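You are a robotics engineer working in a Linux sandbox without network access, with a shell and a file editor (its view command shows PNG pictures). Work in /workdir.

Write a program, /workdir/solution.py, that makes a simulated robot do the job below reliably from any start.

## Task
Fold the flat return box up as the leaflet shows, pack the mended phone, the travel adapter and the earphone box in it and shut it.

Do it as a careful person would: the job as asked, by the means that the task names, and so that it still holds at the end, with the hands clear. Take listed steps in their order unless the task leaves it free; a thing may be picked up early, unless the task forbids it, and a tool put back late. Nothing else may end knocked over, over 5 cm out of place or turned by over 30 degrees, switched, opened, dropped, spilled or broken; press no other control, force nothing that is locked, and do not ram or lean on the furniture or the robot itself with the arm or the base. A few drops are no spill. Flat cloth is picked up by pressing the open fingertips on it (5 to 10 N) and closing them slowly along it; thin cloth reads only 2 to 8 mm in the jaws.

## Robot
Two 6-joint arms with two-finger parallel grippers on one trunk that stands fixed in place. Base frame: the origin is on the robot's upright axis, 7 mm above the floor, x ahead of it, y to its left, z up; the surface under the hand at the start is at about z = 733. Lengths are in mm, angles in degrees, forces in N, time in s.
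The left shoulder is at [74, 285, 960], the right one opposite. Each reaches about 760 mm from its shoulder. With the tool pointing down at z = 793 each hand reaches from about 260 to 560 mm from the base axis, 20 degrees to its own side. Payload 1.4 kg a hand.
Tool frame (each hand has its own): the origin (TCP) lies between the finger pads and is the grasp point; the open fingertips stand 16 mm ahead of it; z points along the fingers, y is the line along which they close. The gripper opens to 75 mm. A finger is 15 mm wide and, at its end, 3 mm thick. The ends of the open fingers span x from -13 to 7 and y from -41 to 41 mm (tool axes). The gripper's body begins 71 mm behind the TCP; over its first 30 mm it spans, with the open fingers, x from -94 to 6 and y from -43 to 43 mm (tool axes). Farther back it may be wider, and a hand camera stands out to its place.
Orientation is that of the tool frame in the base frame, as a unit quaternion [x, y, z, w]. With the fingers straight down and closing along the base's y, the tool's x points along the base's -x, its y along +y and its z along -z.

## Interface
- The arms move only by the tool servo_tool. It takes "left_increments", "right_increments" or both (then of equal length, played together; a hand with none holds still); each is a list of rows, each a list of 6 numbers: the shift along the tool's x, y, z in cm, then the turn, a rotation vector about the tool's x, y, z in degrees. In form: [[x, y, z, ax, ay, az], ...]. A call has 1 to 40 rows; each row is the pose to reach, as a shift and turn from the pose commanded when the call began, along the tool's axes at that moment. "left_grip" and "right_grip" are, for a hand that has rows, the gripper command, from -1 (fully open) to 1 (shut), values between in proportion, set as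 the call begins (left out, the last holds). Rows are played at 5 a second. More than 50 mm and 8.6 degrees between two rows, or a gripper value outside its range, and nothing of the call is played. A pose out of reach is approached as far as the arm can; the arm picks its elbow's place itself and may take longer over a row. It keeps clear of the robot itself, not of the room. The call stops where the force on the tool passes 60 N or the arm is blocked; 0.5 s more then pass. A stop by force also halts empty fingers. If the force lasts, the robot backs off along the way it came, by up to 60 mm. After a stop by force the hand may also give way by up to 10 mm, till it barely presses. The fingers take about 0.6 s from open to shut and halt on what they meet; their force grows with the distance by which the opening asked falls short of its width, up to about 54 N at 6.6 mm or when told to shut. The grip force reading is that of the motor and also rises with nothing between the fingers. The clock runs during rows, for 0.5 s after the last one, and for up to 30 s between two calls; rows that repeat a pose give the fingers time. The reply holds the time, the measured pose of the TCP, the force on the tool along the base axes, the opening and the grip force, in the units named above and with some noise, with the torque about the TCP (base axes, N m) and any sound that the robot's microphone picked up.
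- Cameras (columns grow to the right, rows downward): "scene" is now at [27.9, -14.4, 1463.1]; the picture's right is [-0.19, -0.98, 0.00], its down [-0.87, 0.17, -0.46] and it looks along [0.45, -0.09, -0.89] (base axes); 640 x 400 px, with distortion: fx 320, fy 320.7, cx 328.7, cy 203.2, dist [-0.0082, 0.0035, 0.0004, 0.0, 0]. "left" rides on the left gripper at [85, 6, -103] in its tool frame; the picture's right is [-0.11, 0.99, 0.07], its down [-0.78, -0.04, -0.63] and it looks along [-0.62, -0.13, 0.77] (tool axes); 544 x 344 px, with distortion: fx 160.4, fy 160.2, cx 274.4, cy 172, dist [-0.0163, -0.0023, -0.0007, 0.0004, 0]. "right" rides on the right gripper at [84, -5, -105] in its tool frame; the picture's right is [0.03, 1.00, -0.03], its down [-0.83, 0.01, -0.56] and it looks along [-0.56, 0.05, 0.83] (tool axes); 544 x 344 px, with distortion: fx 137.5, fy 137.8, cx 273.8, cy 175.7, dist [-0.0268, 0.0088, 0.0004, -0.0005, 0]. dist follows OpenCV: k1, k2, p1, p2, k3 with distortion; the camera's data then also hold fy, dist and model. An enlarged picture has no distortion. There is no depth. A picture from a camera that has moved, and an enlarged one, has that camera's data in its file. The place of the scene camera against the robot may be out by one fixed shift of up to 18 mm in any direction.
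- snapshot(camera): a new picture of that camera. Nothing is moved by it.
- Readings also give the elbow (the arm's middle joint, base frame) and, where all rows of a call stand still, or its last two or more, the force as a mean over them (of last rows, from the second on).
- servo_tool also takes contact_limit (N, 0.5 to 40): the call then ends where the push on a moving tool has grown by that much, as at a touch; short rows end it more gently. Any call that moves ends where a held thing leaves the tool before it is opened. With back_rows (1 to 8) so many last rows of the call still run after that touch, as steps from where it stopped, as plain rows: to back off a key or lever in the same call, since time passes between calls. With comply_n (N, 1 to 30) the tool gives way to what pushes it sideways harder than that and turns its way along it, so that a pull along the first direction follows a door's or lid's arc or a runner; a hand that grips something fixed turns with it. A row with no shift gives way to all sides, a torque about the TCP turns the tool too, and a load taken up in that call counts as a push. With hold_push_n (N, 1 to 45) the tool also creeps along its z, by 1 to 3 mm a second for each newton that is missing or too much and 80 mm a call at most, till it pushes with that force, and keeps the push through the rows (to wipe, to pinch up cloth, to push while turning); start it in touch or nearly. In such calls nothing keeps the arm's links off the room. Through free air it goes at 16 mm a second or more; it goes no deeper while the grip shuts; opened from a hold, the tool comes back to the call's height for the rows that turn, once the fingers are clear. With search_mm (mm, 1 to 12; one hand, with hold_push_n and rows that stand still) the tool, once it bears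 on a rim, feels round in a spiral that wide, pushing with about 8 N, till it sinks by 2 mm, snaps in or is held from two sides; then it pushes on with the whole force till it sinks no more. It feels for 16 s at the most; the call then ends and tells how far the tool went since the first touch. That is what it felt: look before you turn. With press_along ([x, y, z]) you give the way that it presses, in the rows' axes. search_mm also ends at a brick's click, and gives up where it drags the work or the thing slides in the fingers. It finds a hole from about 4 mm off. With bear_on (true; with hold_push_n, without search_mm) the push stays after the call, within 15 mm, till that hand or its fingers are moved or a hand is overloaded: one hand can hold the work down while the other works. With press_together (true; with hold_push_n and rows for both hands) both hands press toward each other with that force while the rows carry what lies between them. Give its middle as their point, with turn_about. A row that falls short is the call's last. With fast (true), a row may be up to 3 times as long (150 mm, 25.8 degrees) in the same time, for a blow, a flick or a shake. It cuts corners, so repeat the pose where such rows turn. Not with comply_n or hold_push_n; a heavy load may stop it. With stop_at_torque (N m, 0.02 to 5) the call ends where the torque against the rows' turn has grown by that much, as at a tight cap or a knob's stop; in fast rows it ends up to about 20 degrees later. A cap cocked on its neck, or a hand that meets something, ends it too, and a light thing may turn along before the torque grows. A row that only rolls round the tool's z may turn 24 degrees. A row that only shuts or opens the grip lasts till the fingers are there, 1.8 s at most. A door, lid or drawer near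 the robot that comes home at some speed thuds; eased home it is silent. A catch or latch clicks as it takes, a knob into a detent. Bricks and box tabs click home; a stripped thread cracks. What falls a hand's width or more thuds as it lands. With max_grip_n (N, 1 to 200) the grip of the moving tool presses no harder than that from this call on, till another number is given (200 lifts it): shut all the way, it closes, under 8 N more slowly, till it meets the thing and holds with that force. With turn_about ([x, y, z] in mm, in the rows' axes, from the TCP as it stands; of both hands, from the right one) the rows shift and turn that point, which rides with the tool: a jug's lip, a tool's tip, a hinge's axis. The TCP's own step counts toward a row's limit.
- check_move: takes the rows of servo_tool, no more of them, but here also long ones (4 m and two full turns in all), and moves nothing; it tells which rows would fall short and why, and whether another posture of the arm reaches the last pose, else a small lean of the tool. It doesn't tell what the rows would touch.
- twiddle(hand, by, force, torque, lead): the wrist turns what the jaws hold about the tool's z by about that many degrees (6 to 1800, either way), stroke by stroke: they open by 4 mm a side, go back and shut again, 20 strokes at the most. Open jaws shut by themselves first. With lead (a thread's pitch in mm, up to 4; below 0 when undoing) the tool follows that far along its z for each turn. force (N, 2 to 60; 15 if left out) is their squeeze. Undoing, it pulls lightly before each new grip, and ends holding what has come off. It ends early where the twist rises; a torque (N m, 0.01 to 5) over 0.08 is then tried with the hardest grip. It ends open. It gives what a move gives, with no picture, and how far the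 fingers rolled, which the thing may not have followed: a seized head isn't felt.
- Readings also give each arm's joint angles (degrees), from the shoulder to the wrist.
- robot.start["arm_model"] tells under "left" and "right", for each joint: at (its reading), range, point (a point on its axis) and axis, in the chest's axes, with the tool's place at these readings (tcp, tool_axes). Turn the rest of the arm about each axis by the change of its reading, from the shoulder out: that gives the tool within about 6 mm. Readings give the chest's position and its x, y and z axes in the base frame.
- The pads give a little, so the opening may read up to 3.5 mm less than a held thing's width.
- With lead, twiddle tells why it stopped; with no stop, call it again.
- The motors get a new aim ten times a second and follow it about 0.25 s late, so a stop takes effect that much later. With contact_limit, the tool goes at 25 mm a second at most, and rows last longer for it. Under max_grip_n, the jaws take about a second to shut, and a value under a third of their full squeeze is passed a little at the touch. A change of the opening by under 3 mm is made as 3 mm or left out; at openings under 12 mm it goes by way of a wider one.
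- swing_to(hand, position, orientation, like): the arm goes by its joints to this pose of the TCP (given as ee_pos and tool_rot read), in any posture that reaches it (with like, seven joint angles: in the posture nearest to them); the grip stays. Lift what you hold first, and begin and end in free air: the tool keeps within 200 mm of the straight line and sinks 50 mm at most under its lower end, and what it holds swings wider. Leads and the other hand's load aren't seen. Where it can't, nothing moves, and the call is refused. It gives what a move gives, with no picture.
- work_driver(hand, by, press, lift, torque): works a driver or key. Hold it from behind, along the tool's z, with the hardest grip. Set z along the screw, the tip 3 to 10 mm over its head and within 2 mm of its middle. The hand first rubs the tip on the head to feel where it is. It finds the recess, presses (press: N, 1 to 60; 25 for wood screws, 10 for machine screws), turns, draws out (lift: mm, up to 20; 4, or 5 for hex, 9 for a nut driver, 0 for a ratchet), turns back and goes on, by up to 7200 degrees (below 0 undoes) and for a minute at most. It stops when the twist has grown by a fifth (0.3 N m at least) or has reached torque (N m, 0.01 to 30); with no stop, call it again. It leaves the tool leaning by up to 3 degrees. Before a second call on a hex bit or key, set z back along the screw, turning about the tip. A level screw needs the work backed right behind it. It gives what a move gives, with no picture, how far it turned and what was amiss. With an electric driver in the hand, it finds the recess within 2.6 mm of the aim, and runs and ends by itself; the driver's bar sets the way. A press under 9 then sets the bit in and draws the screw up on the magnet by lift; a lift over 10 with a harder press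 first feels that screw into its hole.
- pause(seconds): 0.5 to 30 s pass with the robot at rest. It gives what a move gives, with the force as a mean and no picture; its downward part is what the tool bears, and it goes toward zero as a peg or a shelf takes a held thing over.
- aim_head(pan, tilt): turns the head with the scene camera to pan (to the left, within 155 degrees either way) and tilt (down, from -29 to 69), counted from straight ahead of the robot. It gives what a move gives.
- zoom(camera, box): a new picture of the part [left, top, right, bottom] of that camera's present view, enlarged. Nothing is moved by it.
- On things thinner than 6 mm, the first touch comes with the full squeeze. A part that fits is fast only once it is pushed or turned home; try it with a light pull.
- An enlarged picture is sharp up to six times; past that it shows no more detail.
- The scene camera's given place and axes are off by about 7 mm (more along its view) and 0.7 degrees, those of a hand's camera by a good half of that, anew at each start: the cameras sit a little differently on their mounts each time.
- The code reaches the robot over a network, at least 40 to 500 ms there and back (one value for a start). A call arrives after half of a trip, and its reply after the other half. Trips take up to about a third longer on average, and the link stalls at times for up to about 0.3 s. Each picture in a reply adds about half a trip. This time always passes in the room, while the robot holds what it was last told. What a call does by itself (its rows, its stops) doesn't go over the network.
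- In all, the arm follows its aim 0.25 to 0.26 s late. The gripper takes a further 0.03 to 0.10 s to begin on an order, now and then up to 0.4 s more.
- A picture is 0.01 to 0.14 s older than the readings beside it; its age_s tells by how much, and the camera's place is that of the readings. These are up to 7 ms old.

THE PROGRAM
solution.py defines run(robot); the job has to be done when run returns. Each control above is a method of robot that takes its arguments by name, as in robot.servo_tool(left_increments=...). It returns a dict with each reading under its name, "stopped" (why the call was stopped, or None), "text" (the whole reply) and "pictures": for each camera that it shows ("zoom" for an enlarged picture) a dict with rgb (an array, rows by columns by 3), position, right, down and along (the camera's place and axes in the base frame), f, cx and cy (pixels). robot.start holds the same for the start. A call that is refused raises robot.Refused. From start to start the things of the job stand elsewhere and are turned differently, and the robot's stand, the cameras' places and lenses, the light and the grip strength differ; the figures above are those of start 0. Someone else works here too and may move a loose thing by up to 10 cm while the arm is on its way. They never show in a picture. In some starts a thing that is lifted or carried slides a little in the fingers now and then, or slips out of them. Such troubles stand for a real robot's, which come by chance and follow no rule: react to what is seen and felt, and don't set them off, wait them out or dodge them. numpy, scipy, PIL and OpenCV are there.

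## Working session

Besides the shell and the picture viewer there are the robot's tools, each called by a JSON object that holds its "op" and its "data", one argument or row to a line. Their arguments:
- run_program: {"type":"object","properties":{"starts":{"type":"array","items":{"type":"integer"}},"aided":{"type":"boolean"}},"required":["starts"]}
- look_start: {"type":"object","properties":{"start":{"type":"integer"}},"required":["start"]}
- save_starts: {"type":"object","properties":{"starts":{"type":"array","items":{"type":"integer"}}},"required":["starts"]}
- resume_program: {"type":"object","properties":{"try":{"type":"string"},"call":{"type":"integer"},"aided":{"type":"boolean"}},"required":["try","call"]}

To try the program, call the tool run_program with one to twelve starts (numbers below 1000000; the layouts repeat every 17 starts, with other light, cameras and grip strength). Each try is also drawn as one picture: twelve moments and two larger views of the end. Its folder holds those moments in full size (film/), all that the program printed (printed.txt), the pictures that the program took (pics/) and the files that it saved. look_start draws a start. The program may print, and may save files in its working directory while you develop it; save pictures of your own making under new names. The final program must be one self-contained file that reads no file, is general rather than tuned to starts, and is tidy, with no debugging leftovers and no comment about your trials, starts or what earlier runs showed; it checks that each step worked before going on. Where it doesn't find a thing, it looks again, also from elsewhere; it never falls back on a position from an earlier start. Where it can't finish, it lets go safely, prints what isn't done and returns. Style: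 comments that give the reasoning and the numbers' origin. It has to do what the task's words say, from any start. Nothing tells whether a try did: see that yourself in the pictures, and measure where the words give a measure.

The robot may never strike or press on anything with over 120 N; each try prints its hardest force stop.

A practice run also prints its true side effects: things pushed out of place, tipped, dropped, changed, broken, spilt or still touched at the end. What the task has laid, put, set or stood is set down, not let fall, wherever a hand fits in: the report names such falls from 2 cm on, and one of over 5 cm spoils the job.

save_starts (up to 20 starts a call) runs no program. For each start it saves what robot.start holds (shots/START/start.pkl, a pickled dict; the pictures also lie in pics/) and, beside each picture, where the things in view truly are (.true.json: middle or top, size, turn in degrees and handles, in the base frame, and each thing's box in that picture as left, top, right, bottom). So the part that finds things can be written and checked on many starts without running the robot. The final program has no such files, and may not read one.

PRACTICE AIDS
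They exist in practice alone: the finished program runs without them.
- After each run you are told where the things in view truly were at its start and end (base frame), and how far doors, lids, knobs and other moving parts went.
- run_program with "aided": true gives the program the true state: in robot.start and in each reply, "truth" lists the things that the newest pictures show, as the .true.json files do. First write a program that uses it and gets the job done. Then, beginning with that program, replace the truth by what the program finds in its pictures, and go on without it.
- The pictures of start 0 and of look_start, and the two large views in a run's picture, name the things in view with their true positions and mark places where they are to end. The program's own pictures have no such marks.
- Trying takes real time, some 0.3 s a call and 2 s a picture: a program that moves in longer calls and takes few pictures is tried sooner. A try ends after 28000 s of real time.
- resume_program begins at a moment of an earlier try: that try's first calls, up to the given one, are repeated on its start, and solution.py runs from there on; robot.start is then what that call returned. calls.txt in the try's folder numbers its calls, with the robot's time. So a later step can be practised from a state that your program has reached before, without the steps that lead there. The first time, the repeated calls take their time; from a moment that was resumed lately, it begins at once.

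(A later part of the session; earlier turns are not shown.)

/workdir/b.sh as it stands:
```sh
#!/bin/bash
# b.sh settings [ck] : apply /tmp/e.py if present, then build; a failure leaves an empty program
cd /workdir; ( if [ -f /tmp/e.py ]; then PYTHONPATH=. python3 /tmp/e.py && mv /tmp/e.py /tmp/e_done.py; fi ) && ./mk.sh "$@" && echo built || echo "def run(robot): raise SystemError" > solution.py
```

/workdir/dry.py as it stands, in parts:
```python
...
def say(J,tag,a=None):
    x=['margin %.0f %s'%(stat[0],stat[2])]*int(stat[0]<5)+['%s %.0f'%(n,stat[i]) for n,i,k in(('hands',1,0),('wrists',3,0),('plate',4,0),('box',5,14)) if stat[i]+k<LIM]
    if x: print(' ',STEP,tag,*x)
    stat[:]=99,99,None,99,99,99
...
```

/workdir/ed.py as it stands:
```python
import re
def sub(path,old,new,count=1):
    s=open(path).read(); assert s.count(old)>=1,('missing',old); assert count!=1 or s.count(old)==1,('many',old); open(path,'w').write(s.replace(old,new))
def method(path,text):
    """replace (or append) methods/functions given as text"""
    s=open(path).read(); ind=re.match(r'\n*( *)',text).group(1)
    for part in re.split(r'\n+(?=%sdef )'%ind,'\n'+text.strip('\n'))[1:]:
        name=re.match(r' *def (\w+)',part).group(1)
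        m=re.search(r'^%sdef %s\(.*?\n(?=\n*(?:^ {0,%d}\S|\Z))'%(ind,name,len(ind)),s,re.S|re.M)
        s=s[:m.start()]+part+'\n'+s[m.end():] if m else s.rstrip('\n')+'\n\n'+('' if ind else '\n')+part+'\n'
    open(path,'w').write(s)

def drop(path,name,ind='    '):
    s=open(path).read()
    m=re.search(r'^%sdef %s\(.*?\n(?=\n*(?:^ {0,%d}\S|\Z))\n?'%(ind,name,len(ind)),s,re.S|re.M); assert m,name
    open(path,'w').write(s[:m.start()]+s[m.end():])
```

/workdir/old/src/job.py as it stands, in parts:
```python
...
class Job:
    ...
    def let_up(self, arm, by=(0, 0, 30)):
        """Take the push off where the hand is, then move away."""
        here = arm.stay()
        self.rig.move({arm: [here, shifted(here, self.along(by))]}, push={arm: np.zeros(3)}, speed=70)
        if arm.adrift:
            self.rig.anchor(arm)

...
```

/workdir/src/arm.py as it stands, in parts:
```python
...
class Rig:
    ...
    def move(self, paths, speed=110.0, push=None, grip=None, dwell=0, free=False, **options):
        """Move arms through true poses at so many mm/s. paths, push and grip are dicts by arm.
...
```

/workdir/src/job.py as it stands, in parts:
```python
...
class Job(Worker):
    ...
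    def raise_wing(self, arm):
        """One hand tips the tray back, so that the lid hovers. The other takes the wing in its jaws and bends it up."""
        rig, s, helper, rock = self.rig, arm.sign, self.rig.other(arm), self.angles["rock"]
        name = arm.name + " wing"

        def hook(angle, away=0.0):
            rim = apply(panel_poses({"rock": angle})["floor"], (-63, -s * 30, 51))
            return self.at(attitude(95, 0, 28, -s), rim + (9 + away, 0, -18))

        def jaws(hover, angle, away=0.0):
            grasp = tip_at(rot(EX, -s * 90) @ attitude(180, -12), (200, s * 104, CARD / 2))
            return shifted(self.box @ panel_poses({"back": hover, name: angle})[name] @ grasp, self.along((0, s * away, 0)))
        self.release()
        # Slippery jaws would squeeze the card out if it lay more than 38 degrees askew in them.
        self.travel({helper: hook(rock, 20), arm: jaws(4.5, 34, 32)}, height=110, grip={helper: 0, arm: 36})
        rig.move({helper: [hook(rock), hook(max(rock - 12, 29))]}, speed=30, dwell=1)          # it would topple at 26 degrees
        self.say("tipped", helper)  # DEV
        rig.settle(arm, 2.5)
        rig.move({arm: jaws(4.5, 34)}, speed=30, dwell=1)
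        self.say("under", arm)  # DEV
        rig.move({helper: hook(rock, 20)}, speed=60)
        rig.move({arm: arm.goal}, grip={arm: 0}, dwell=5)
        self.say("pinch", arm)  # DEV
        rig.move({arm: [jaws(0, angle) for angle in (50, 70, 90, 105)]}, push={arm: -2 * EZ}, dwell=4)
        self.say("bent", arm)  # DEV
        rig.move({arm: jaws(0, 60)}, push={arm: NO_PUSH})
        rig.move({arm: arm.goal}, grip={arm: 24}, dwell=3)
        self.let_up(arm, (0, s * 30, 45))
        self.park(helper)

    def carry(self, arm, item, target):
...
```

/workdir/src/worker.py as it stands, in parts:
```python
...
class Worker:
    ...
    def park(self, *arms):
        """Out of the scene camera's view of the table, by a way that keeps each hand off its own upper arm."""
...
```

```bash
cd /workdir && cat src/worker.py src/dev.py
```

```text
# ---------------------------------------------------------------- looking, and moves that all steps use
HOLD = 36.0          # N on the card: with a friction of 0.45 on the table it withstands the prying finger
NO_PUSH = np.zeros(3)
# Poses for pictures of the blank, spread like those of the folding: fingertip (mm from the box), heading, leans.
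SURVEY_POSES = [((-20, 20, 90), 180, 0, 0), ((-30, 110, 70), 180, 0, 35), ((-70, 60, 70), 120, -25, 10), ((20, 30, 70), 240, 10, 10),
                ((-40, -50, 70), 160, -10, 20), ((60, 100, 80), 210, 5, -5), ((-80, 20, 60), 170, -18, 0), ((110, 30, 70), 100, -10, 30)]


def attitude(heading, lean_x=0.0, lean_y=0.0, sign=1):
    """Tool axes with the camera side toward heading and the hand leaning toward +x, +y; sign -1 mirrors in y."""
    return rotv(np.radians([-sign * lean_y, lean_x, 0])) @ rot(EZ, sign * (heading - 180)) @ DOWN


def tip_at(axes, point, tip=TIP):
    """The tool pose that puts its point tip at a point."""
    return pose(axes, np.asarray(point, float) - axes @ np.asarray(tip, float))


class Worker:
    """Knows where the box is and how far each crease is folded."""

    def __init__(self, robot):
        self.robot, self.rig = robot, Rig(robot)
        self.box = flat_pose(430, -50, 740, 0)       # the middle of the search
        self.angles = dict.fromkeys(FOLDS + ["rock"], 0.0)
        self.scene_error = np.eye(4)
        self.palettes = {}
        self.working = {}                            # the folds that the present step may change, with their ranges
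        self.overview = self.table = self.held = None

    def scene(self):
        self.overview = View(self.robot.snapshot(camera="scene")["pictures"]["scene"])
        self.overview.pose = self.overview.given @ self.scene_error
        self.palettes["scene"] = palette(self.overview, self.box[2, 3])
        return Sight(self.overview, *self.palettes["scene"])

    def zoom(self, points, margin):
        """An enlarged scene picture of these points and so many mm around them."""
        pixels = self.overview.project(np.reshape(points, (-1, 1, 3)) + margin * np.r_[np.eye(3), -np.eye(3)]).reshape(-1, 2)
        size = self.overview.size
        corners = np.r_[np.clip(pixels.min(0), 0, size - 40), np.clip(pixels.max(0), 40, size)]
        view = View(self.robot.zoom(camera="scene", box=[int(c) for c in corners])["pictures"]["zoom"])
        view.pose = view.given @ self.scene_error
        return Sight(view, *self.palettes["scene"])

    def hand_sight(self, arm):
        return Sight(self.rig.hand_view(arm), *self.palettes[arm.name])

    def corners(self, angles):
        return np.vstack([apply(self.box @ t, CORNERS[name]) for name, t in panel_poses(angles).items()])

    def rise(self, name):
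        """How high a panel reaches over the table."""
        return apply(panel_poses(self.angles)[name], CORNERS[name])[:, 2].max()

    def look(self, arm=None, folds=None):
        """Find the box anew, and the folds given as name: (least, expected, most).

        From above a fold hardly shows, so the camera of a free hand beside it helps. If the model doesn't fit, the box
        may have been moved, or else another fold has changed.
        """
        folds = folds or {}
        guess = {**self.angles, **{name: f[1] for name, f in folds.items()}}
        asked = {name: f[::2] for name, f in folds.items()}
        worked = {name: (-50 if "ear" in name else 0, 125) for name in FOLDS if self.angles[name]}
        close = [self.hand_sight(arm)] if arm else []
        for shift, turn, free in ((20, 8, asked), (140, 50, asked), (140, 50, {**worked, **asked})):
            scene = self.zoom(self.corners(guess), shift + 10)
            _, box, angles = fit_box([scene] + close, self.box, guess, free, shift, turn)
            self.saw(scene, close, box, angles, {n: (f[0], guess[n], f[1]) for n, f in free.items()}, guess)  # DEV
            if scene.misfit(box, angles) < 0.12:
                self.box, self.angles = box, angles
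                return angles
        raise Failed("the box does not look as it should")

    def check(self, arm=None, expected=None):
        """Look what has become of the folds that are being worked on."""
        guess = {**self.angles, **(expected or {})}
        return self.look(arm, {name: (least, guess[name], most) for name, (least, most) in self.working.items()})

    def find_blank(self):
        """Find the flat blank. Its known size and level lie also correct the scene camera and give the table's height."""
        self.park(*self.rig.arms)
        for pan, tilt in ((-4, 61), (20, 58), (-28, 58)):
            self.rig.take(self.robot.aim_head(pan=pan, tilt=tilt))
            sight = self.scene()
            fits = [fit_box([sight], flat_pose(430, 8 * pan, self.box[2, 3], yaw), {}, {}, 220, 55) for yaw in (0, 90, 180, 270)]
            self.box = max(fits, key=lambda fit: fit[0])[1]
            if sight.misfit(self.box, {}) > 0.25:
                continue
            view = self.zoom(self.corners({}), 25).view
            found = locate_camera(view, inv(self.box) @ view.pose)
            if found:
                seen = view.given @ inv(found[0])
                self.box = flat_pose(*seen[:3, 3], yaw_of(seen))
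                self.scene_error = inv(view.given) @ self.box @ found[0]
                sight.view.pose = sight.view.given @ self.scene_error
                self.table = Table(sight, self.box)
                self.zero()  # DEV
                return
        raise Failed("the flat box is not to be seen")

    def calibrate(self, poses):
        """Learn each arm's reading errors from its camera's pictures of the flat blank."""
        before = self.box
        for arm in self.rig.arms:
            arm.sightings, misses = [], []
            for point, *turn in poses:
                target = tip_at(attitude(*turn, arm.sign), self.box[:3, 3] + np.multiply(point, (1, arm.sign, 1)))
                if not self.can_reach(arm, target):
                    continue
                self.rig.move({arm: target}, speed=160, dwell=2, free=True)
                view = self.rig.hand_view(arm)
                camera = inv(self.box) @ view.pose
                found = locate_camera(view, aim_at_blank(view, camera) if len(arm.sightings) < 3 else camera)
                if found:
                    self.palettes.setdefault(arm.name, palette(view, self.box[2, 3]))
                    arm.sightings.append((view.q, self.box @ found[0], found[1]))
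                    misses = arm.calibrate()
            self.robot.note(arm.name, np.array(misses), arm.errors[:9])  # DEV
            self.park(arm)
            if np.sum(np.less(misses, 3)) < len(poses) / 2:          # in standard deviations
                raise Failed(f"the {arm.name} hand's pictures of the flat box don't agree")
        self.look()
        if gap(before, self.box)[0] > 4:
            raise Failed("the flat box moved while it was measured")

    @property
    def facing(self):
        """1 if the lid points away from the robot, -1 if the box lies the other way round."""
        return 1 if self.box[0, 0] >= 0 else -1

    @property
    def frame(self):
        """The box frame, turned half round if need be: the two sides are alike either way."""
        return self.box @ np.diag([self.facing, self.facing, 1, 1])

    def side_of(self, arm):
        return "left side" if arm.sign == self.facing else "right side"

    def at(self, axes, point, tip=TIP):
        """Like tip_at, with axes and point in the box frame."""
        return self.frame @ tip_at(axes, point, tip)

    def along(self, vector):
        return self.frame[:3, :3] @ np.asarray(vector, float)

    def tip(self, arm):
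        return apply(inv(self.frame) @ arm.now, TIP)

    @staticmethod
    def can_reach(arm, target):
        """Within the joints' ranges, and with camera and wrist off the shoulder plate (x under 145, z about 885)."""
        parts = apply(target, [(90, 0, -122), (-44, 0, -165)])
        clear = np.hypot(np.maximum(parts[:, 0] - 145, 0), parts[:, 2] - 885) > (50, 85)
        return clear.all() and arm.margin(arm.reach(target, arm.q_goal)) > 5

    def is_at(self, place, within_x, within_y, within_yaw):
        off = inv(place) @ self.box
        return abs(off[0, 3]) < within_x and abs(off[1, 3]) < within_y and abs(yaw_of(off)) < within_yaw

    @staticmethod
    def on_side(arm, angle, radius, outside=3.0, x=0.0, crease=HALF_Y):
        """A point of a side or wing on the arm's side of the box, folded up by an angle."""
        return (x, arm.sign * crease, CARD / 2) + rot(EX, arm.sign * angle) @ (0, arm.sign * radius, -outside)

    def raised(self, tool, height):
        return shifted(tool, EZ * max(0.0, self.box[2, 3] + height - apply(tool, TIP)[2]))

    def travel(self, targets, height=90.0, grip=None):
        """Up, across with the fingertips at least so high over the table, and down to the targets."""
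        paths = {arm: [self.raised(arm.goal, height), self.raised(target, height), target] for arm, target in targets.items()}
        for arm, path in paths.items():
            if gap(*path[:2])[1] > 130:          # the short way round might lead past the wrist's stop
                path.insert(1, pose(attitude(160, -5, 10, arm.sign), (path[0][:3, 3] + path[1][:3, 3]) / 2))
        self.rig.move(paths, speed=160, push=dict.fromkeys(targets, NO_PUSH),
                      grip=dict.fromkeys(targets, grip) if np.isscalar(grip) else grip, dwell=1)

    def park(self, *arms):
        """Out of the scene camera's view of the table, by a way that keeps each hand off its own upper arm."""
        parked = {arm: pose(attitude(195, sign=arm.sign), (250, arm.sign * 375, 930)) for arm in arms}
        paths = {}
        for arm, target in parked.items():
            if gap(arm.goal, target)[0] > 30:
                up = self.raised(arm.goal, 120)
                paths[arm] = [up, shifted(blend(up, target, 0.4), max(0.0, 340 - up[0, 3]) * EX), target]
        self.rig.move(paths, speed=180, push=dict.fromkeys(arms, NO_PUSH))
        # Only out here can the jaws shut without catching anything.
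        self.rig.move({arm: arm.goal for arm in arms if arm.width > 3}, grip=dict.fromkeys(arms, 0), dwell=3)
        self.say("park")  # DEV

    def let_up(self, arm, by=(0, 0, 30)):
        """Take the push off where the hand is, then move away."""
        if self.held and self.held[0] is arm:
            self.held = None
        here = arm.stay()
        self.rig.move({arm: [here, shifted(here, self.along(by))]}, push={arm: NO_PUSH}, speed=70)
        if arm.adrift:
            self.rig.anchor(arm)

    def release(self):
        if self.held:
            self.let_up(self.held[0], (0, 0, 50))

    def back_off(self):
        """After trouble: both hands let go and draw back upward, the higher one first."""
        rig, arms = self.rig, sorted(self.rig.arms, key=lambda arm: -self.tip(arm)[2])
        # A raised lid follows the hand that holds it, and comes to lie over a hand behind the tray.
        at_lid = [arm for arm in arms if self.angles["back"] > 25 and abs(self.tip(arm)[1]) < 100]
        on_lid = [arm for arm in at_lid if self.tip(arm)[2] > 40]
        with suppress(Failed):
            rig.move({arm: arm.stay() for arm in arms}, push=dict.fromkeys(arms, NO_PUSH),
                     grip={arm: OPEN if arm in on_lid else arm.width + 20 for arm in arms}, dwell=4, max_grip_n=200)
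        for aside, arm in product((0, 30, 60), arms):          # aside, if the trunk or the other hand is in the way
            x, y, z = self.tip(arm)
            lack = (235 if arm in on_lid else 125) - z
            with suppress(Failed):
                if arm in at_lid and x > HALF_X and z < 40:
                    self.let_up(arm, (15, 160 * arm.sign - y, 10))
                if lack > 15 or arm.adrift:
                    self.let_up(arm, (aside * (arm.now[0, 3] < 330), aside * arm.sign, np.clip(lack, 0, 35 if aside == 30 else 200)))

    def hold(self, arm, x, y, *turn):
        """Pin the card down with shut fingertips, the hand leaning out of the other's way."""
        if self.held != (arm, x, y):
            self.release()
            other, place = self.rig.other(arm), self.at(attitude(*turn, arm.sign), (x, arm.sign * y, 0))
            self.travel({arm: shifted(place, 30 * EZ),
                         other: self.at(attitude(180, 0, 15, other.sign), (max(x - 60, -20), other.sign * 170, 90))}, grip=0)
            self.rig.move({arm: place}, speed=45)
            self.rig.move({arm: arm.now}, push={arm: HOLD * self.along((0, -0.2 * arm.sign, -1))}, dwell=1)
            self.held = (arm, x, y)
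            self.say("hold", arm)  # DEV
            self.look()
            if np.linalg.norm(self.tip(arm) - (x, arm.sign * y, 0)) > 22:
                raise Failed("the finger does not pin the card where it should")

    def bring(self, x, borne):
        """Carry the box by a raised side to the place for the next step, unless it is there."""
        for _ in range(4):
            # A box that lies the wrong way round takes two turns: the wrist rolls 130 degrees.
            to = self.table.station(x, borne, 0 if self.facing > 0 else -50)
            if self.is_at(to, 12, 25, 6):
                return
            arm = self.rig.left if -90 < yaw_of(self.box) < -15 else self.rig.right
            angle = self.angles[self.side_of(arm)]
            grasp = self.at(attitude(180, 0, 90 - angle, arm.sign), self.on_side(arm, angle, 29, 0))
            self.release()
            self.park(self.rig.other(arm))
            self.travel({arm: shifted(grasp, 35 * EZ)}, grip=40)
            self.rig.move({arm: grasp}, speed=60, dwell=1)
            self.rig.move({arm: grasp}, grip={arm: 0}, dwell=5, max_grip_n=20)
            self.say("pinch", arm)  # DEV
            # It turns about the middle of the whole sheet, and then high enough to pass over the items.
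            middle, held = pose(p=(58, 0, 0)), inv(self.box) @ arm.now
            lift = (38 if gap(self.box, to)[1] > 20 else 6) * EZ
            path = [shifted(blend(self.box @ middle, to @ middle, s) @ inv(middle) @ held, lift) for s in np.linspace(0, 1, 7)]
            self.box = to
            self.rig.move({arm: path + [to @ held]}, speed=70, dwell=1)
            self.say("brought", arm)  # DEV
            self.rig.move({arm: arm.goal}, grip={arm: 30}, dwell=3, max_grip_n=200)
            self.park(arm)
            self.look(None, {name: (0, self.angles[name], 100) for name in FOLDS if "side" in name})


import pickle, time, traceback, base64, zlib, io, sys
DRY=FINE=False; TRIES=3; LAST=99
class Rec:
    """dev only: records calls"""
    def __init__(s, robot):
        s.r=robot; s.start=robot.start; s.Refused=robot.Refused; s.log=[]; s.truth={}; s.upd(robot.start); s.txt=[]; s.n=0; s.looks=[]; s.said=''
    def upd(s,r):
        s.seen=set()
        for t in r.get('truth') or []:
            n=t['name'].replace('flat return box ','').replace('flat return box','box'); s.truth[n]=t; s.seen.add(n)
    def __getattr__(s,n):
        f=getattr(s.r,n)
        def g(**k):
            s.n+=1; r=f(**k); s.log.append((n,k,{k:v for k,v in r.items() if k!='pictures'},s.n)); s.upd(r); return r
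        return g
    def note(s,*a):
        s.txt.append('%d '%s.n+' '.join(str(np.round(x,1).tolist()).replace(' ','') if isinstance(x,(np.ndarray,float)) else str(x) for x in a))
    def save(s):
        pickle.dump(s.log,open('log.pkl','wb')); pickle.dump(s.looks,open('looks.pkl','wb')); open('notes.txt','w').write('\n'.join(s.txt)+'\n')
TN={'front':'front wall','top':'wall top','inner':'inner wall','back':'back wall','flap':'lid flap','left wing':'left lid wing','right wing':'right lid wing','phone':'mended phone'}
I=lambda v:','.join('%d'%round(x) for x in v)
ab=lambda n:''.join(w[0] for w in n.split()) if ' ' in n else n
def boxT(J,raw=False):
    b=J.robot.truth['box']; R=rot(EZ,b['yaw']+90); t=np.radians(b['tilt']); T=pose(R,np.array(b['centre'])-R@[71.5*(1-np.cos(t)),0,1.5+71.5*np.sin(t)])
    return T if raw else J.W@T
def trueA(J):
    T=J.robot.truth; A={n:T[TN.get(n,n)]['now'] for n in FOLDS if TN.get(n,n) in T}; A['rock']=T['box']['tilt']; A['back']=A.get('back',0)-A['rock']; return A
def _zero(J):
    if 'box' in J.robot.truth: J.W=J.box@inv(boxT(J,1)); J.robot.note('blank',I(J.box[:3,3]),int(yaw_of(J.box)),'off',I(J.box[:3,3]-boxT(J,1)[:3,3]))
def _say(J,tag,a=None):
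    G=J.rig; x=[]
    if hasattr(J,'W'):
        d=inv(J.box)@boxT(J); A=trueA(J); old=J.__dict__.setdefault('_old',{}); ch={n:v for n,v in A.items() if abs(v-old.get(n,0))>2}; old.update(ch)
        off=np.r_[d[:2,3],yaw_of(d)]; x=['%s=%.0f'%(ab(n),v) for n,v in ch.items()]+(['BOX '+I(off)] if abs(off).max()>2.5 else [])
        for it in(PHONE,ADAPTER,EARPHONES):
            t=J.robot.truth.get(TN.get(it.name,it.name))
            if t:
                if np.abs(np.subtract(t['centre'],old.setdefault(it.name,t['centre']))).max()>1: x.append('%s@%s y%d t%d'%(ab(it.name),I(apply(inv(boxT(J,1)),t['centre'])),t['yaw']-yaw_of(boxT(J,1)),t['tilt'])); old[it.name]=t['centre']
    J.robot.note(' '+tag,*([a.name[0],I(J.tip(a)),'F',I(J.box[:3,:3].T@a.force)]+['w%.0f'%a.width]*int(a.width>1) if a else []),*x,G.heard[J.__dict__.get('_h',0):]); J._h=len(G.heard)
def _saw(J,scene,close,box,angles,folds,guess):
    R=J.robot; aided=hasattr(J,'W'); A=trueA(J) if aided else {}; d=inv(boxT(J) if aided else J.box)@box
    R.looks.append(dict(n=R.n,views=[(s.view.given,s.view.pose) for s in [scene]+close],pal=dict(J.palettes),box0=J.box,guess=guess,folds=folds,box=box,angles=angles,T=boxT(J) if aided else None,A=A))
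    bad=aided and (max(abs(d[0,3]),abs(d[1,3]),2*abs(yaw_of(d)))>3 or any(abs(angles[n]-A.get(n,0))>9 for n in folds))
    R.note('LOOK!' if bad else ' look','%.2f'%scene.misfit(box,angles),I([*d[:2,3],yaw_of(d)]),*['%s %.0f'%(ab(n),angles[n])+('/%.0f'%A[n] if n in A else '') for n in folds])
def _spotted(J,tag,item,match,place):
    t=J.robot.truth.get(TN.get(item.name,item.name))
    J.robot.note(' '+tag,ab(item.name),'%.2f'%match,I([*apply(inv(place)@J.W,t['centre'])[:2],(yaw_of(place)-t['yaw']+90)%180-90]) if t else I([*(inv(J.box)@place)[:2,3],yaw_of(inv(J.box)@place)]))
def _trouble(J):
    J.robot.note('AT',*[f.name+':%d'%f.lineno for f in traceback.extract_tb(sys.exc_info()[2])[1:]])
Worker.say=_say; Worker.saw=_saw; Worker.zero=_zero; Worker.spotted=_spotted; Worker.trouble=_trouble
def freeze(J,i):
    class P(pickle.Pickler):
        def persistent_id(s,o):
            if o is J.robot: return 'robot'
            if isinstance(o,type) and globals().get(o.__name__) is o and o.__name__!='Rotation': return o.__name__
            if isinstance(o,np.ndarray) and o.size>200000: return 'none'
    f=io.BytesIO(); P(f).dump((J,i,J.robot.n,J.robot.truth)); open('ck_%02d_%d.txt'%(i,J.robot.n),'w').write('\nSTATE=%r\n'%base64.b64encode(zlib.compress(f.getvalue())))
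def thaw(robot,state):
    class U(pickle.Unpickler):
        def persistent_load(s,n): return robot if n=='robot' else globals().get(n)
    J,i,robot.n,T=U(io.BytesIO(zlib.decompress(base64.b64decode(state)))).load(); robot.truth={**T,**robot.truth}; J.table.z=J.box[2,3]; return J,i
def main(robot):
    J,first=thaw(robot,STATE) if 'STATE' in globals() else (Job(robot),0)
    for i,(what,*step) in list(enumerate(J.steps()))[first:]:
        if i>first: freeze(J,i)
        if i>LAST: break
        robot.note(' #',i,step[0].__name__,I([*J.box[:2,3],yaw_of(J.box)]))
        if J.persist(*step): robot.note('GAVE UP',i,what); break
    else: robot.note('DONE')
    J.release(); J.park(*J.rig.arms); J.zoom(J.box[:3,3]+(30,0,30),180); J.say('end')
def run(robot):
    R=Rec(robot)
    try: main(R)
    except Exception:
        e=sys.exc_info(); R.note('EXC %r '%e[1]+' '.join(f.name+':%d'%f.lineno for f in traceback.extract_tb(e[2])))
    R.save()
```

```bash
cd /workdir && cat src/arm.py src/table.py
```

```text
# ---------------------------------------------------------------- arms
DOWN = np.diag([-1.0, 1.0, -1.0])            # fingers straight down, closing along y
TIP = np.array([0.0, 0.0, 16.0])             # the fingertips in the tool frame
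OPEN = 75.0
# The joints act as springs (N m per radian): a lead of J^T F / stiffness gives the force F within a fifth.
STIFFNESS = np.array([80, 80, 80, 10, 10, 10.0])
# Degrees by which a joint trails its aim through friction; first guess, refined from each free move.
FRICTION = np.array([0.3, 1.15, 0.9, 0.7, 0.55, 0.55])
# Expected size of the reading's errors: joint zeros (degrees), place of the arm's foot (mm), camera mount
# (mm, degrees) and sag (degrees per N m).
ERROR_SIZE = np.r_[[1, 1, 1, 4, 3, 3], [20] * 3, [3] * 3, [0.4] * 3, [0.01, 0.15, 0.15, 0.7, 1, 0.1]]
ERROR_MEAN = np.r_[np.zeros(15), [0, 0.06, 0.05, 0.5, 0.9, 0]]


class Failed(Exception):
    """A step that could not be done."""


class Arm:
    """One arm: maps true poses to the motors' readings, and keeps track of what it was told."""

    adrift = False       # after a stop the commanded pose is known only to some millimetres

    def __init__(self, name, start):
        self.name = name
        self.sign = 1 if name == "left" else -1
        self.kin = Kinematics(start["arm_model"][name], np.array(start["chest position"]))
        self.errors = ERROR_MEAN.copy()
        self.sightings = []
        self.read(start)
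        self.mount = inv(self.reading) @ View(start["pictures"][name]).given
        self.commanded = self.reading
        self.q_goal = self.q.copy()
        self.slide = np.zeros(6)             # -1..1: the way each joint last moved
        self.push = np.zeros(3)              # force that the fingertips are asked to exert
        self.trim = np.zeros(6)
        self.lag_sums = np.tile(np.diag([3.0, 6.0]), (6, 1, 1)), np.c_[3.0 * FRICTION, np.zeros(6)]

    def read(self, reply):
        self.reading = pose(Rotation.from_quat(reply[self.name + "_tool_rot"]).as_matrix(), reply[self.name + "_ee_pos"])
        q = np.array(reply[self.name + "_joint angles"], float)[REAL]
        # The angles are rounded to 0.1 degrees; the position reading is finer.
        t, j = self.kin.jacobian(q)
        j = np.radians(j[:3])
        self.q = q + j.T @ np.linalg.solve(j @ j.T + 3 * np.eye(3), self.reading[:3, 3] - t[:3, 3])
        self.force = np.array(reply[self.name + "_force"], float)
        self.width = float(reply[self.name + "_width"])

    def gravity(self, q):
        """Rough torque of the arm's own weight on each joint (N m); only its shape matters."""
        t, p, a = self.kin.chain(q)
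        centres = np.array([p[0], (p[1] + p[2]) / 2, (p[2] + p[3]) / 2, p[4], p[5], apply(t, (-44, 0, -95))])
        mass = np.array([0, 1.5, 1.0, 0.45, 0.4, 0.6])
        moment = np.cumsum((centres * mass[:, None])[::-1], 0)[::-1] - p * np.cumsum(mass[::-1])[::-1, None]
        return 0.00981 * (moment[:, 0] * a[:, 1] - moment[:, 1] * a[:, 0])

    def true_pose(self, q, errors=None, load=None):
        e = self.errors if errors is None else errors
        t = self.kin.forward(q + e[:6] + e[15:] * (self.gravity(q) if load is None else load))
        t[:3, 3] += e[6:9]
        return t

    def solve(self, target, near=None):
        """Motor angles that truly put the tool at the target, or None."""
        near = self.q_goal if near is None else near
        q = self.kin.inverse(pose(target[:3, :3], target[:3, 3] - self.errors[6:9]), near + self.errors[:6])
        return None if q is None else q - self.errors[:6] - self.errors[15:] * self.gravity(q - self.errors[:6])

    def reach(self, target, near):
        """Like solve, but far out the fingers point outward as much as it takes to keep the elbow bent."""
        tip = apply(target, TIP)
        across = np.cross(tip - self.kin.point[0], EZ)
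        for tilt in np.arange(0, 40, 1.5):
            q = self.solve(turn_about(across, tip, tilt) @ target, near)
            if q is not None and q[2] > 38:
                return q
        return None

    def margin(self, q):
        """Degrees to the nearest joint stop, by the reading or in truth."""
        return -90.0 if q is None else min(self.kin.margin(q), self.kin.margin(q + self.errors[:6]))

    @property
    def now(self):
        return self.true_pose(self.q)

    @property
    def goal(self):
        return self.true_pose(self.q_goal)

    def stay(self):
        """Take the place where the arm has come to rest as its goal."""
        self.q_goal = self.q.copy()
        return self.now

    def camera(self, q):
        return self.true_pose(q) @ self.mount @ twist(self.errors[9:15])

    def lag(self):
        """Per joint: degrees lost to friction, and a constant lag."""
        return np.linalg.solve(self.lag_sums[0], self.lag_sums[1][..., None])[..., 0].T

    def friction_scale(self, q):
        """The shoulder's friction grows with its load, by about 8 percent per N m."""
        scale = np.ones(6)
        scale[1] = 1 + 0.08 * (abs(self.gravity(q)[1]) - 10)
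        return scale

    def aim(self, q, push):
        """Take q as the next goal; returns the pose to command so that the arm gets there despite friction."""
        self.slide = np.clip(self.slide + (q - self.q_goal) / 0.15, -1, 1)
        self.q_goal, self.push = q, push
        t, j = self.kin.jacobian(q)
        torque = (j[:3].T @ push + j[3:].T @ np.cross(t[:3, :3] @ TIP, push)) / 1000
        friction, constant = self.lag()
        self.q_aim = q + friction * self.friction_scale(q) * self.slide + constant + self.trim \
            + np.degrees(torque / STIFFNESS)
        self.q_aim = np.clip(self.q_aim, self.kin.range[:, 0] + 0.7, self.kin.range[:, 1] - 0.7)
        return self.kin.forward(self.q_aim)

    def learn_friction(self, moved):
        """After a move through free air, what the joints still lack is their friction."""
        x = np.c_[self.slide * self.friction_scale(self.q), np.ones(6)]
        use = moved & (np.abs(self.q - self.q_goal) < 1.2)
        self.lag_sums[0][use] += (x[:, :, None] * x[:, None, :])[use]
        self.lag_sums[1][use] += (x * (self.q_aim - self.q)[:, None])[use]

    def calibrate(self):
        """Fit the errors to all sightings (motor angles, true camera pose, its covariance)."""
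        loads = [self.gravity(s[0]) for s in self.sightings]
        # The joints' play (about 0.7 mm, 0.15 degrees at the camera) adds to each picture's own uncertainty.
        play = np.diag([0.7] * 3 + [0.15] * 3) ** 2
        white = [np.linalg.inv(np.linalg.cholesky(s[2] + play)) for s in self.sightings]

        def residuals(z):
            e = ERROR_MEAN + z * ERROR_SIZE
            mount = self.mount @ twist(e[9:15])
            d = [inv(s[1]) @ self.true_pose(s[0], e, g) @ mount for s, g in zip(self.sightings, loads)]
            return np.array([w @ np.r_[t[:3, 3], np.degrees(cv2.Rodrigues(t[:3, :3])[0].ravel())] for w, t in zip(white, d)])

        z = (self.errors - ERROR_MEAN) / ERROR_SIZE
        for turn in range(5):
            r = residuals(z)
            weight = np.repeat(1 / (1 + (r ** 2).sum(1) / (1e6 if turn < 2 else 30)), 6)
            j = np.stack([(residuals(z + 0.01 * e) - r).ravel() / 0.01 for e in np.eye(len(z))], 1)
            z = z - np.linalg.solve(j.T @ (j * weight[:, None]) + np.eye(len(z)), j.T @ (weight * r.ravel()) + z)
        self.errors = ERROR_MEAN + z * ERROR_SIZE
        return np.sqrt((residuals(z) ** 2).mean(1))


class Rig:
    """Both arms and the cameras."""

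    carrying = False

    def __init__(self, robot):
        self.robot = robot
        self.left, self.right = Arm("left", robot.start), Arm("right", robot.start)
        self.arms = (self.left, self.right)
        self.heard = ""

    def other(self, arm):
        return self.right if arm is self.left else self.left

    def take(self, reply):
        for arm in self.arms:
            arm.read(reply)
        self.heard += " ".join(line for line in reply["text"].splitlines() if "sound" in line or "hear" in line)

    def play(self, aims, grips=None, **options):
        """Send one commanded pose per row for each arm named."""
        while aims:
            count = min(40, max(len(rows) for rows in aims.values()))
            call = dict(options)
            for arm, rows in aims.items():
                rows = (rows + rows[-1:] * count)[:count]
                steps = [inv(arm.commanded) @ t for t in rows]
                call[arm.name + "_increments"] = [np.r_[t[:3, 3] / 10, np.degrees(rotvec_of(t[:3, :3]))].tolist() for t in steps]
                if grips and arm in grips:
                    call[arm.name + "_grip"] = float(np.clip(1 - 2 * grips[arm] / OPEN, -1, 1))
                if any(d > 48 or a > 8.3 for d, a in map(gap, [arm.commanded] + rows, rows)):
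                    call["fast"] = True      # friction leads that change sign can lengthen a row
                arm.commanded = rows[-1]
            reply = self.robot.servo_tool(**call)
            self.take(reply)
            if not reply["stopped"] and not any("out of reach" in key for key in reply):
                aims = {arm: rows[count:] for arm, rows in aims.items() if len(rows) > count}
                continue
            # Any stop makes both arms take their measured poses as their commands.
            self.left.adrift = self.right.adrift = True
            if "left the tool" in str(reply["stopped"]) and not self.carrying:
                # Card that only slid between the jaws counts as a lost load: go on from that row.
                row = int((re.findall(r"row (\d+)", reply["stopped"]) or [count])[0]) - 1
                rest = {arm: aims.get(arm, [])[row:] or [arm.commanded] for arm in self.arms}
                aims = {arm: [blend(arm.reading, rows[0], s) for s in (0.25, 0.5, 0.75)] + rows for arm, rows in rest.items()}
                for arm in self.arms:
                    arm.commanded = arm.reading
                continue
            self.robot.note("STOP", reply["stopped"], [reply[k] for k in reply if "out of reach" in k])  # DEV
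            for arm in self.arms:
                arm.commanded, arm.q_goal, arm.push = arm.reading, arm.q.copy(), np.zeros(3)
            raise Failed(f"a move was cut short: {reply['stopped'] or 'out of reach'}")

    def move(self, paths, speed=110.0, push=None, grip=None, dwell=0, free=False, **options):
        """Move arms through true poses at so many mm/s. paths, push and grip are dicts by arm.

        push is one force, or one for each pose of the path; it stays until another is given.
        """
        aims, moved = {}, {}
        for arm, path in paths.items():
            path = [path] if isinstance(path, np.ndarray) else list(path)
            forces = np.broadcast_to(np.asarray((push or {}).get(arm, arm.push), float), (len(path), 3))
            rows, a, fa, q = [], arm.goal, arm.push, arm.q_goal
            for b, fb in zip(path, forces):
                distance, angle = gap(a, b)
                n = max(1, int(np.ceil(max(distance / (speed / 5), angle / 5, np.linalg.norm(fb - fa) / 4) - 0.01)))
                steps = np.arange(1.0, n + 1)
                if b is path[-1] and distance / n > 12:      # the soft arm overshoots a sudden halt
                    steps = np.r_[steps[:-1], n - 0.5, n - 0.2, n - 0.06, n]
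                for s in steps / n:
                    q = arm.reach(blend(a, b, s), q)
                    # On the way, a joint may wait at its stop; the roll may fall a tenth short, since it doesn't move the tips.
                    if q is None or arm.kin.margin(q * (1, 1, 1, 1, 1, 0.9)) < (0 if s == 1 else -20):
                        raise Failed(f"the {arm.name} arm cannot reach a pose")
                    rows.append((q, fa + (fb - fa) * s))
                a, fa = b, fb
            aims[arm] = rows
        for arm, rows in aims.items():
            track = np.array([arm.q_goal] + [r[0] for r in rows])
            arm.trim = np.where(np.abs(track - track[0]).max(0) > 2, 0, arm.trim)
            last = track[-1] - track[max(0, len(track) - 4)]
            moved[arm] = (np.abs(last) > 1) & ((track[-1] - track[-2]) * np.sign(last) > 0.2)
            aims[arm] = [arm.aim(*r) for r in rows + rows[-1:] * dwell]
        self.play(aims, grip, **options)
        if free:
            for arm in aims:
                arm.learn_friction(moved[arm])

    def insist(self, arms, extra, axes=(1, 1, 1)):
        """Push up to 5 N harder along the axes until the fingertips are at their goals; extra keeps what was added."""
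        for _ in range(2):
            lack = {arm: (apply(arm.goal, TIP) - apply(arm.now, TIP)) * axes for arm in arms}
            if max(map(np.linalg.norm, lack.values())) < 4:
                return
            more = {arm: np.clip(extra[arm] + 0.2 * lack[arm], -5, 5) for arm in arms}      # an arm gives 0.28 N a mm
            self.move({arm: arm.goal for arm in arms}, push={arm: arm.push + more[arm] - extra[arm] for arm in arms}, dwell=1)
            extra.update(more)

    def settle(self, arm, within=1.5):
        """In free air: nudge the joints that rest off their goal."""
        for _ in range(3):
            if np.linalg.norm(apply(arm.now, TIP) - apply(arm.goal, TIP)) < within:
                return
            lack = arm.q_goal - arm.q
            off = np.abs(lack) > np.array([0.1, 0.1, 0.12, 0.25, 0.25, 0.5])
            same = off & (np.sign(lack) == arm.slide)
            arm.trim = np.where(same, np.clip(arm.trim + lack, -1, 1), np.where(off, 0, arm.trim))
            arm.slide = np.where(off, np.sign(lack), arm.slide)
            # A joint at rest holds half as much again as a sliding one: one row of extra lead breaks it loose.
            kick = 0.5 * FRICTION * arm.slide * off
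            last = arm.aim(arm.q_goal, arm.push)
            self.play({arm: [arm.kin.forward(arm.q_aim + kick), last, last]})

    def hand_view(self, arm, box=None):
        """A picture of the hand's camera, placed by the calibrated arm."""
        if box is None:
            view = View(self.robot.snapshot(camera=arm.name)["pictures"][arm.name])
        else:
            view = View(self.robot.zoom(camera=arm.name, box=box)["pictures"]["zoom"])
        q = arm.kin.inverse(view.given @ inv(arm.mount), arm.q)
        view.q = arm.q if q is None else q
        view.pose = arm.camera(view.q)
        return view

    def anchor(self, arm):
        """In free air: rows are relative, so restate the commanded pose by the one call that takes it whole."""
        try:
            self.take(self.robot.swing_to(hand=arm.name, position=arm.commanded[:3, 3].tolist(), like=np.insert(arm.q, 2, 0).tolist(),
                                          orientation=Rotation.from_matrix(arm.commanded[:3, :3]).as_quat().tolist()))
            arm.adrift = False
        except self.robot.Refused:
            self.robot.note("ANCHOR REFUSED")  # DEV
            pass


# ---------------------------------------------------------------- the table
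class Table:
    """Where the table bears the box and where other things stand, from a picture with the arms out of the way."""

    def __init__(self, sight, box):
        self.z = z = box[2, 3]
        bare = cv2.morphologyEx(np.uint8(sight.from_above(cv2.erode(sight.table, disc(1)), z) > 0.5), cv2.MORPH_OPEN, disc(2))
        blank = sight.from_above(cv2.dilate(sight.box_mask(box, {}), disc(3)), z) > 0.5
        # The floor may have the table's colour, but the table's dark rim parts them. The blank may cut
        # the top in two, so all parts that reach its middle count, and the hull closes the gaps.
        parts = cv2.connectedComponents(bare, connectivity=4)[1]
        top = np.isin(parts, parts[(bare > 0) & (np.abs(PLAN[..., 0] - 500) < 120) & (np.abs(PLAN[..., 1]) < 430)])
        self.top = cv2.fillConvexPoly(np.zeros_like(bare), cv2.convexHull(cv2.findNonZero(np.uint8(top))), 1)
        self.taken = (cv2.erode(self.top, disc(3)) > 0) & (sight.from_above(sight.table, z) < 0.3) & ~blank

    def clash(self, yaw):
        """For each place of the box: how much the blank, with 35 mm round it for the fingers, covers other things."""
        depth = np.max([depth_in(yaw, *part) for part in ((-128, 125, 141), (-177, 268, 88), (135, 245, 128))], 0)
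        return summed(self.taken, np.clip(1 + depth / 35, 0, 2) ** 3)

    def station(self, x, borne, yaw=0):
        """The clear place nearest to x ahead, with the point so far beyond the box's middle (borne) over the table."""
        off_top = summed(1 - self.top, depth_in(0, borne - 3, borne + 3, 70) > 0)
        cost = self.clash(yaw) + 100 * off_top + ((PLAN[..., 0] - x) / 2) ** 2 + ((PLAN[..., 1] + 5) / 8) ** 2
        return flat_pose(*PLAN[np.unravel_index(cost.argmin(), cost.shape)][:2], self.z, yaw)

    def room(self, point):
        """How far a point is from other things and from the table's rim."""
        return np.linalg.norm(PLAN[self.taken | (self.top == 0)][:, :2] - point[:2], axis=1).min()

    def between_ends(self, points):
        """Whether points keep 35 mm from the table's ends, where a wall may stand."""
        return all(self.top[np.linalg.norm(PLAN[..., :2] - (np.clip(x, 400, 650), y), axis=-1) < 35].all() for x, y, _ in points)
```

```bash
cd /workdir && cat > /tmp/e.py <<'E'
from ed import *
sub('src/job.py','''        self.say("pinch", arm)  # DEV
        rig.move({arm: [jaws(0, angle) for angle in (50, 70, 90, 105)]}''','''        self.say("pinch", arm)  # DEV
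        self.park(helper)
        rig.move({arm: [jaws(0, angle) for angle in (50, 70, 90, 105)]}''')
sub('src/job.py','''        self.let_up(arm, (0, s * 30, 45))
        self.park(helper)
''','''        self.let_up(arm, (0, s * 30, 45))
''')
E
./b.sh "" && LIM=20 EDGE=335 OFF=0,0 timeout 550 python3 dry.py "[9,10]" 2 2>&1 | tail -20
```

```text
built
layout 2
```

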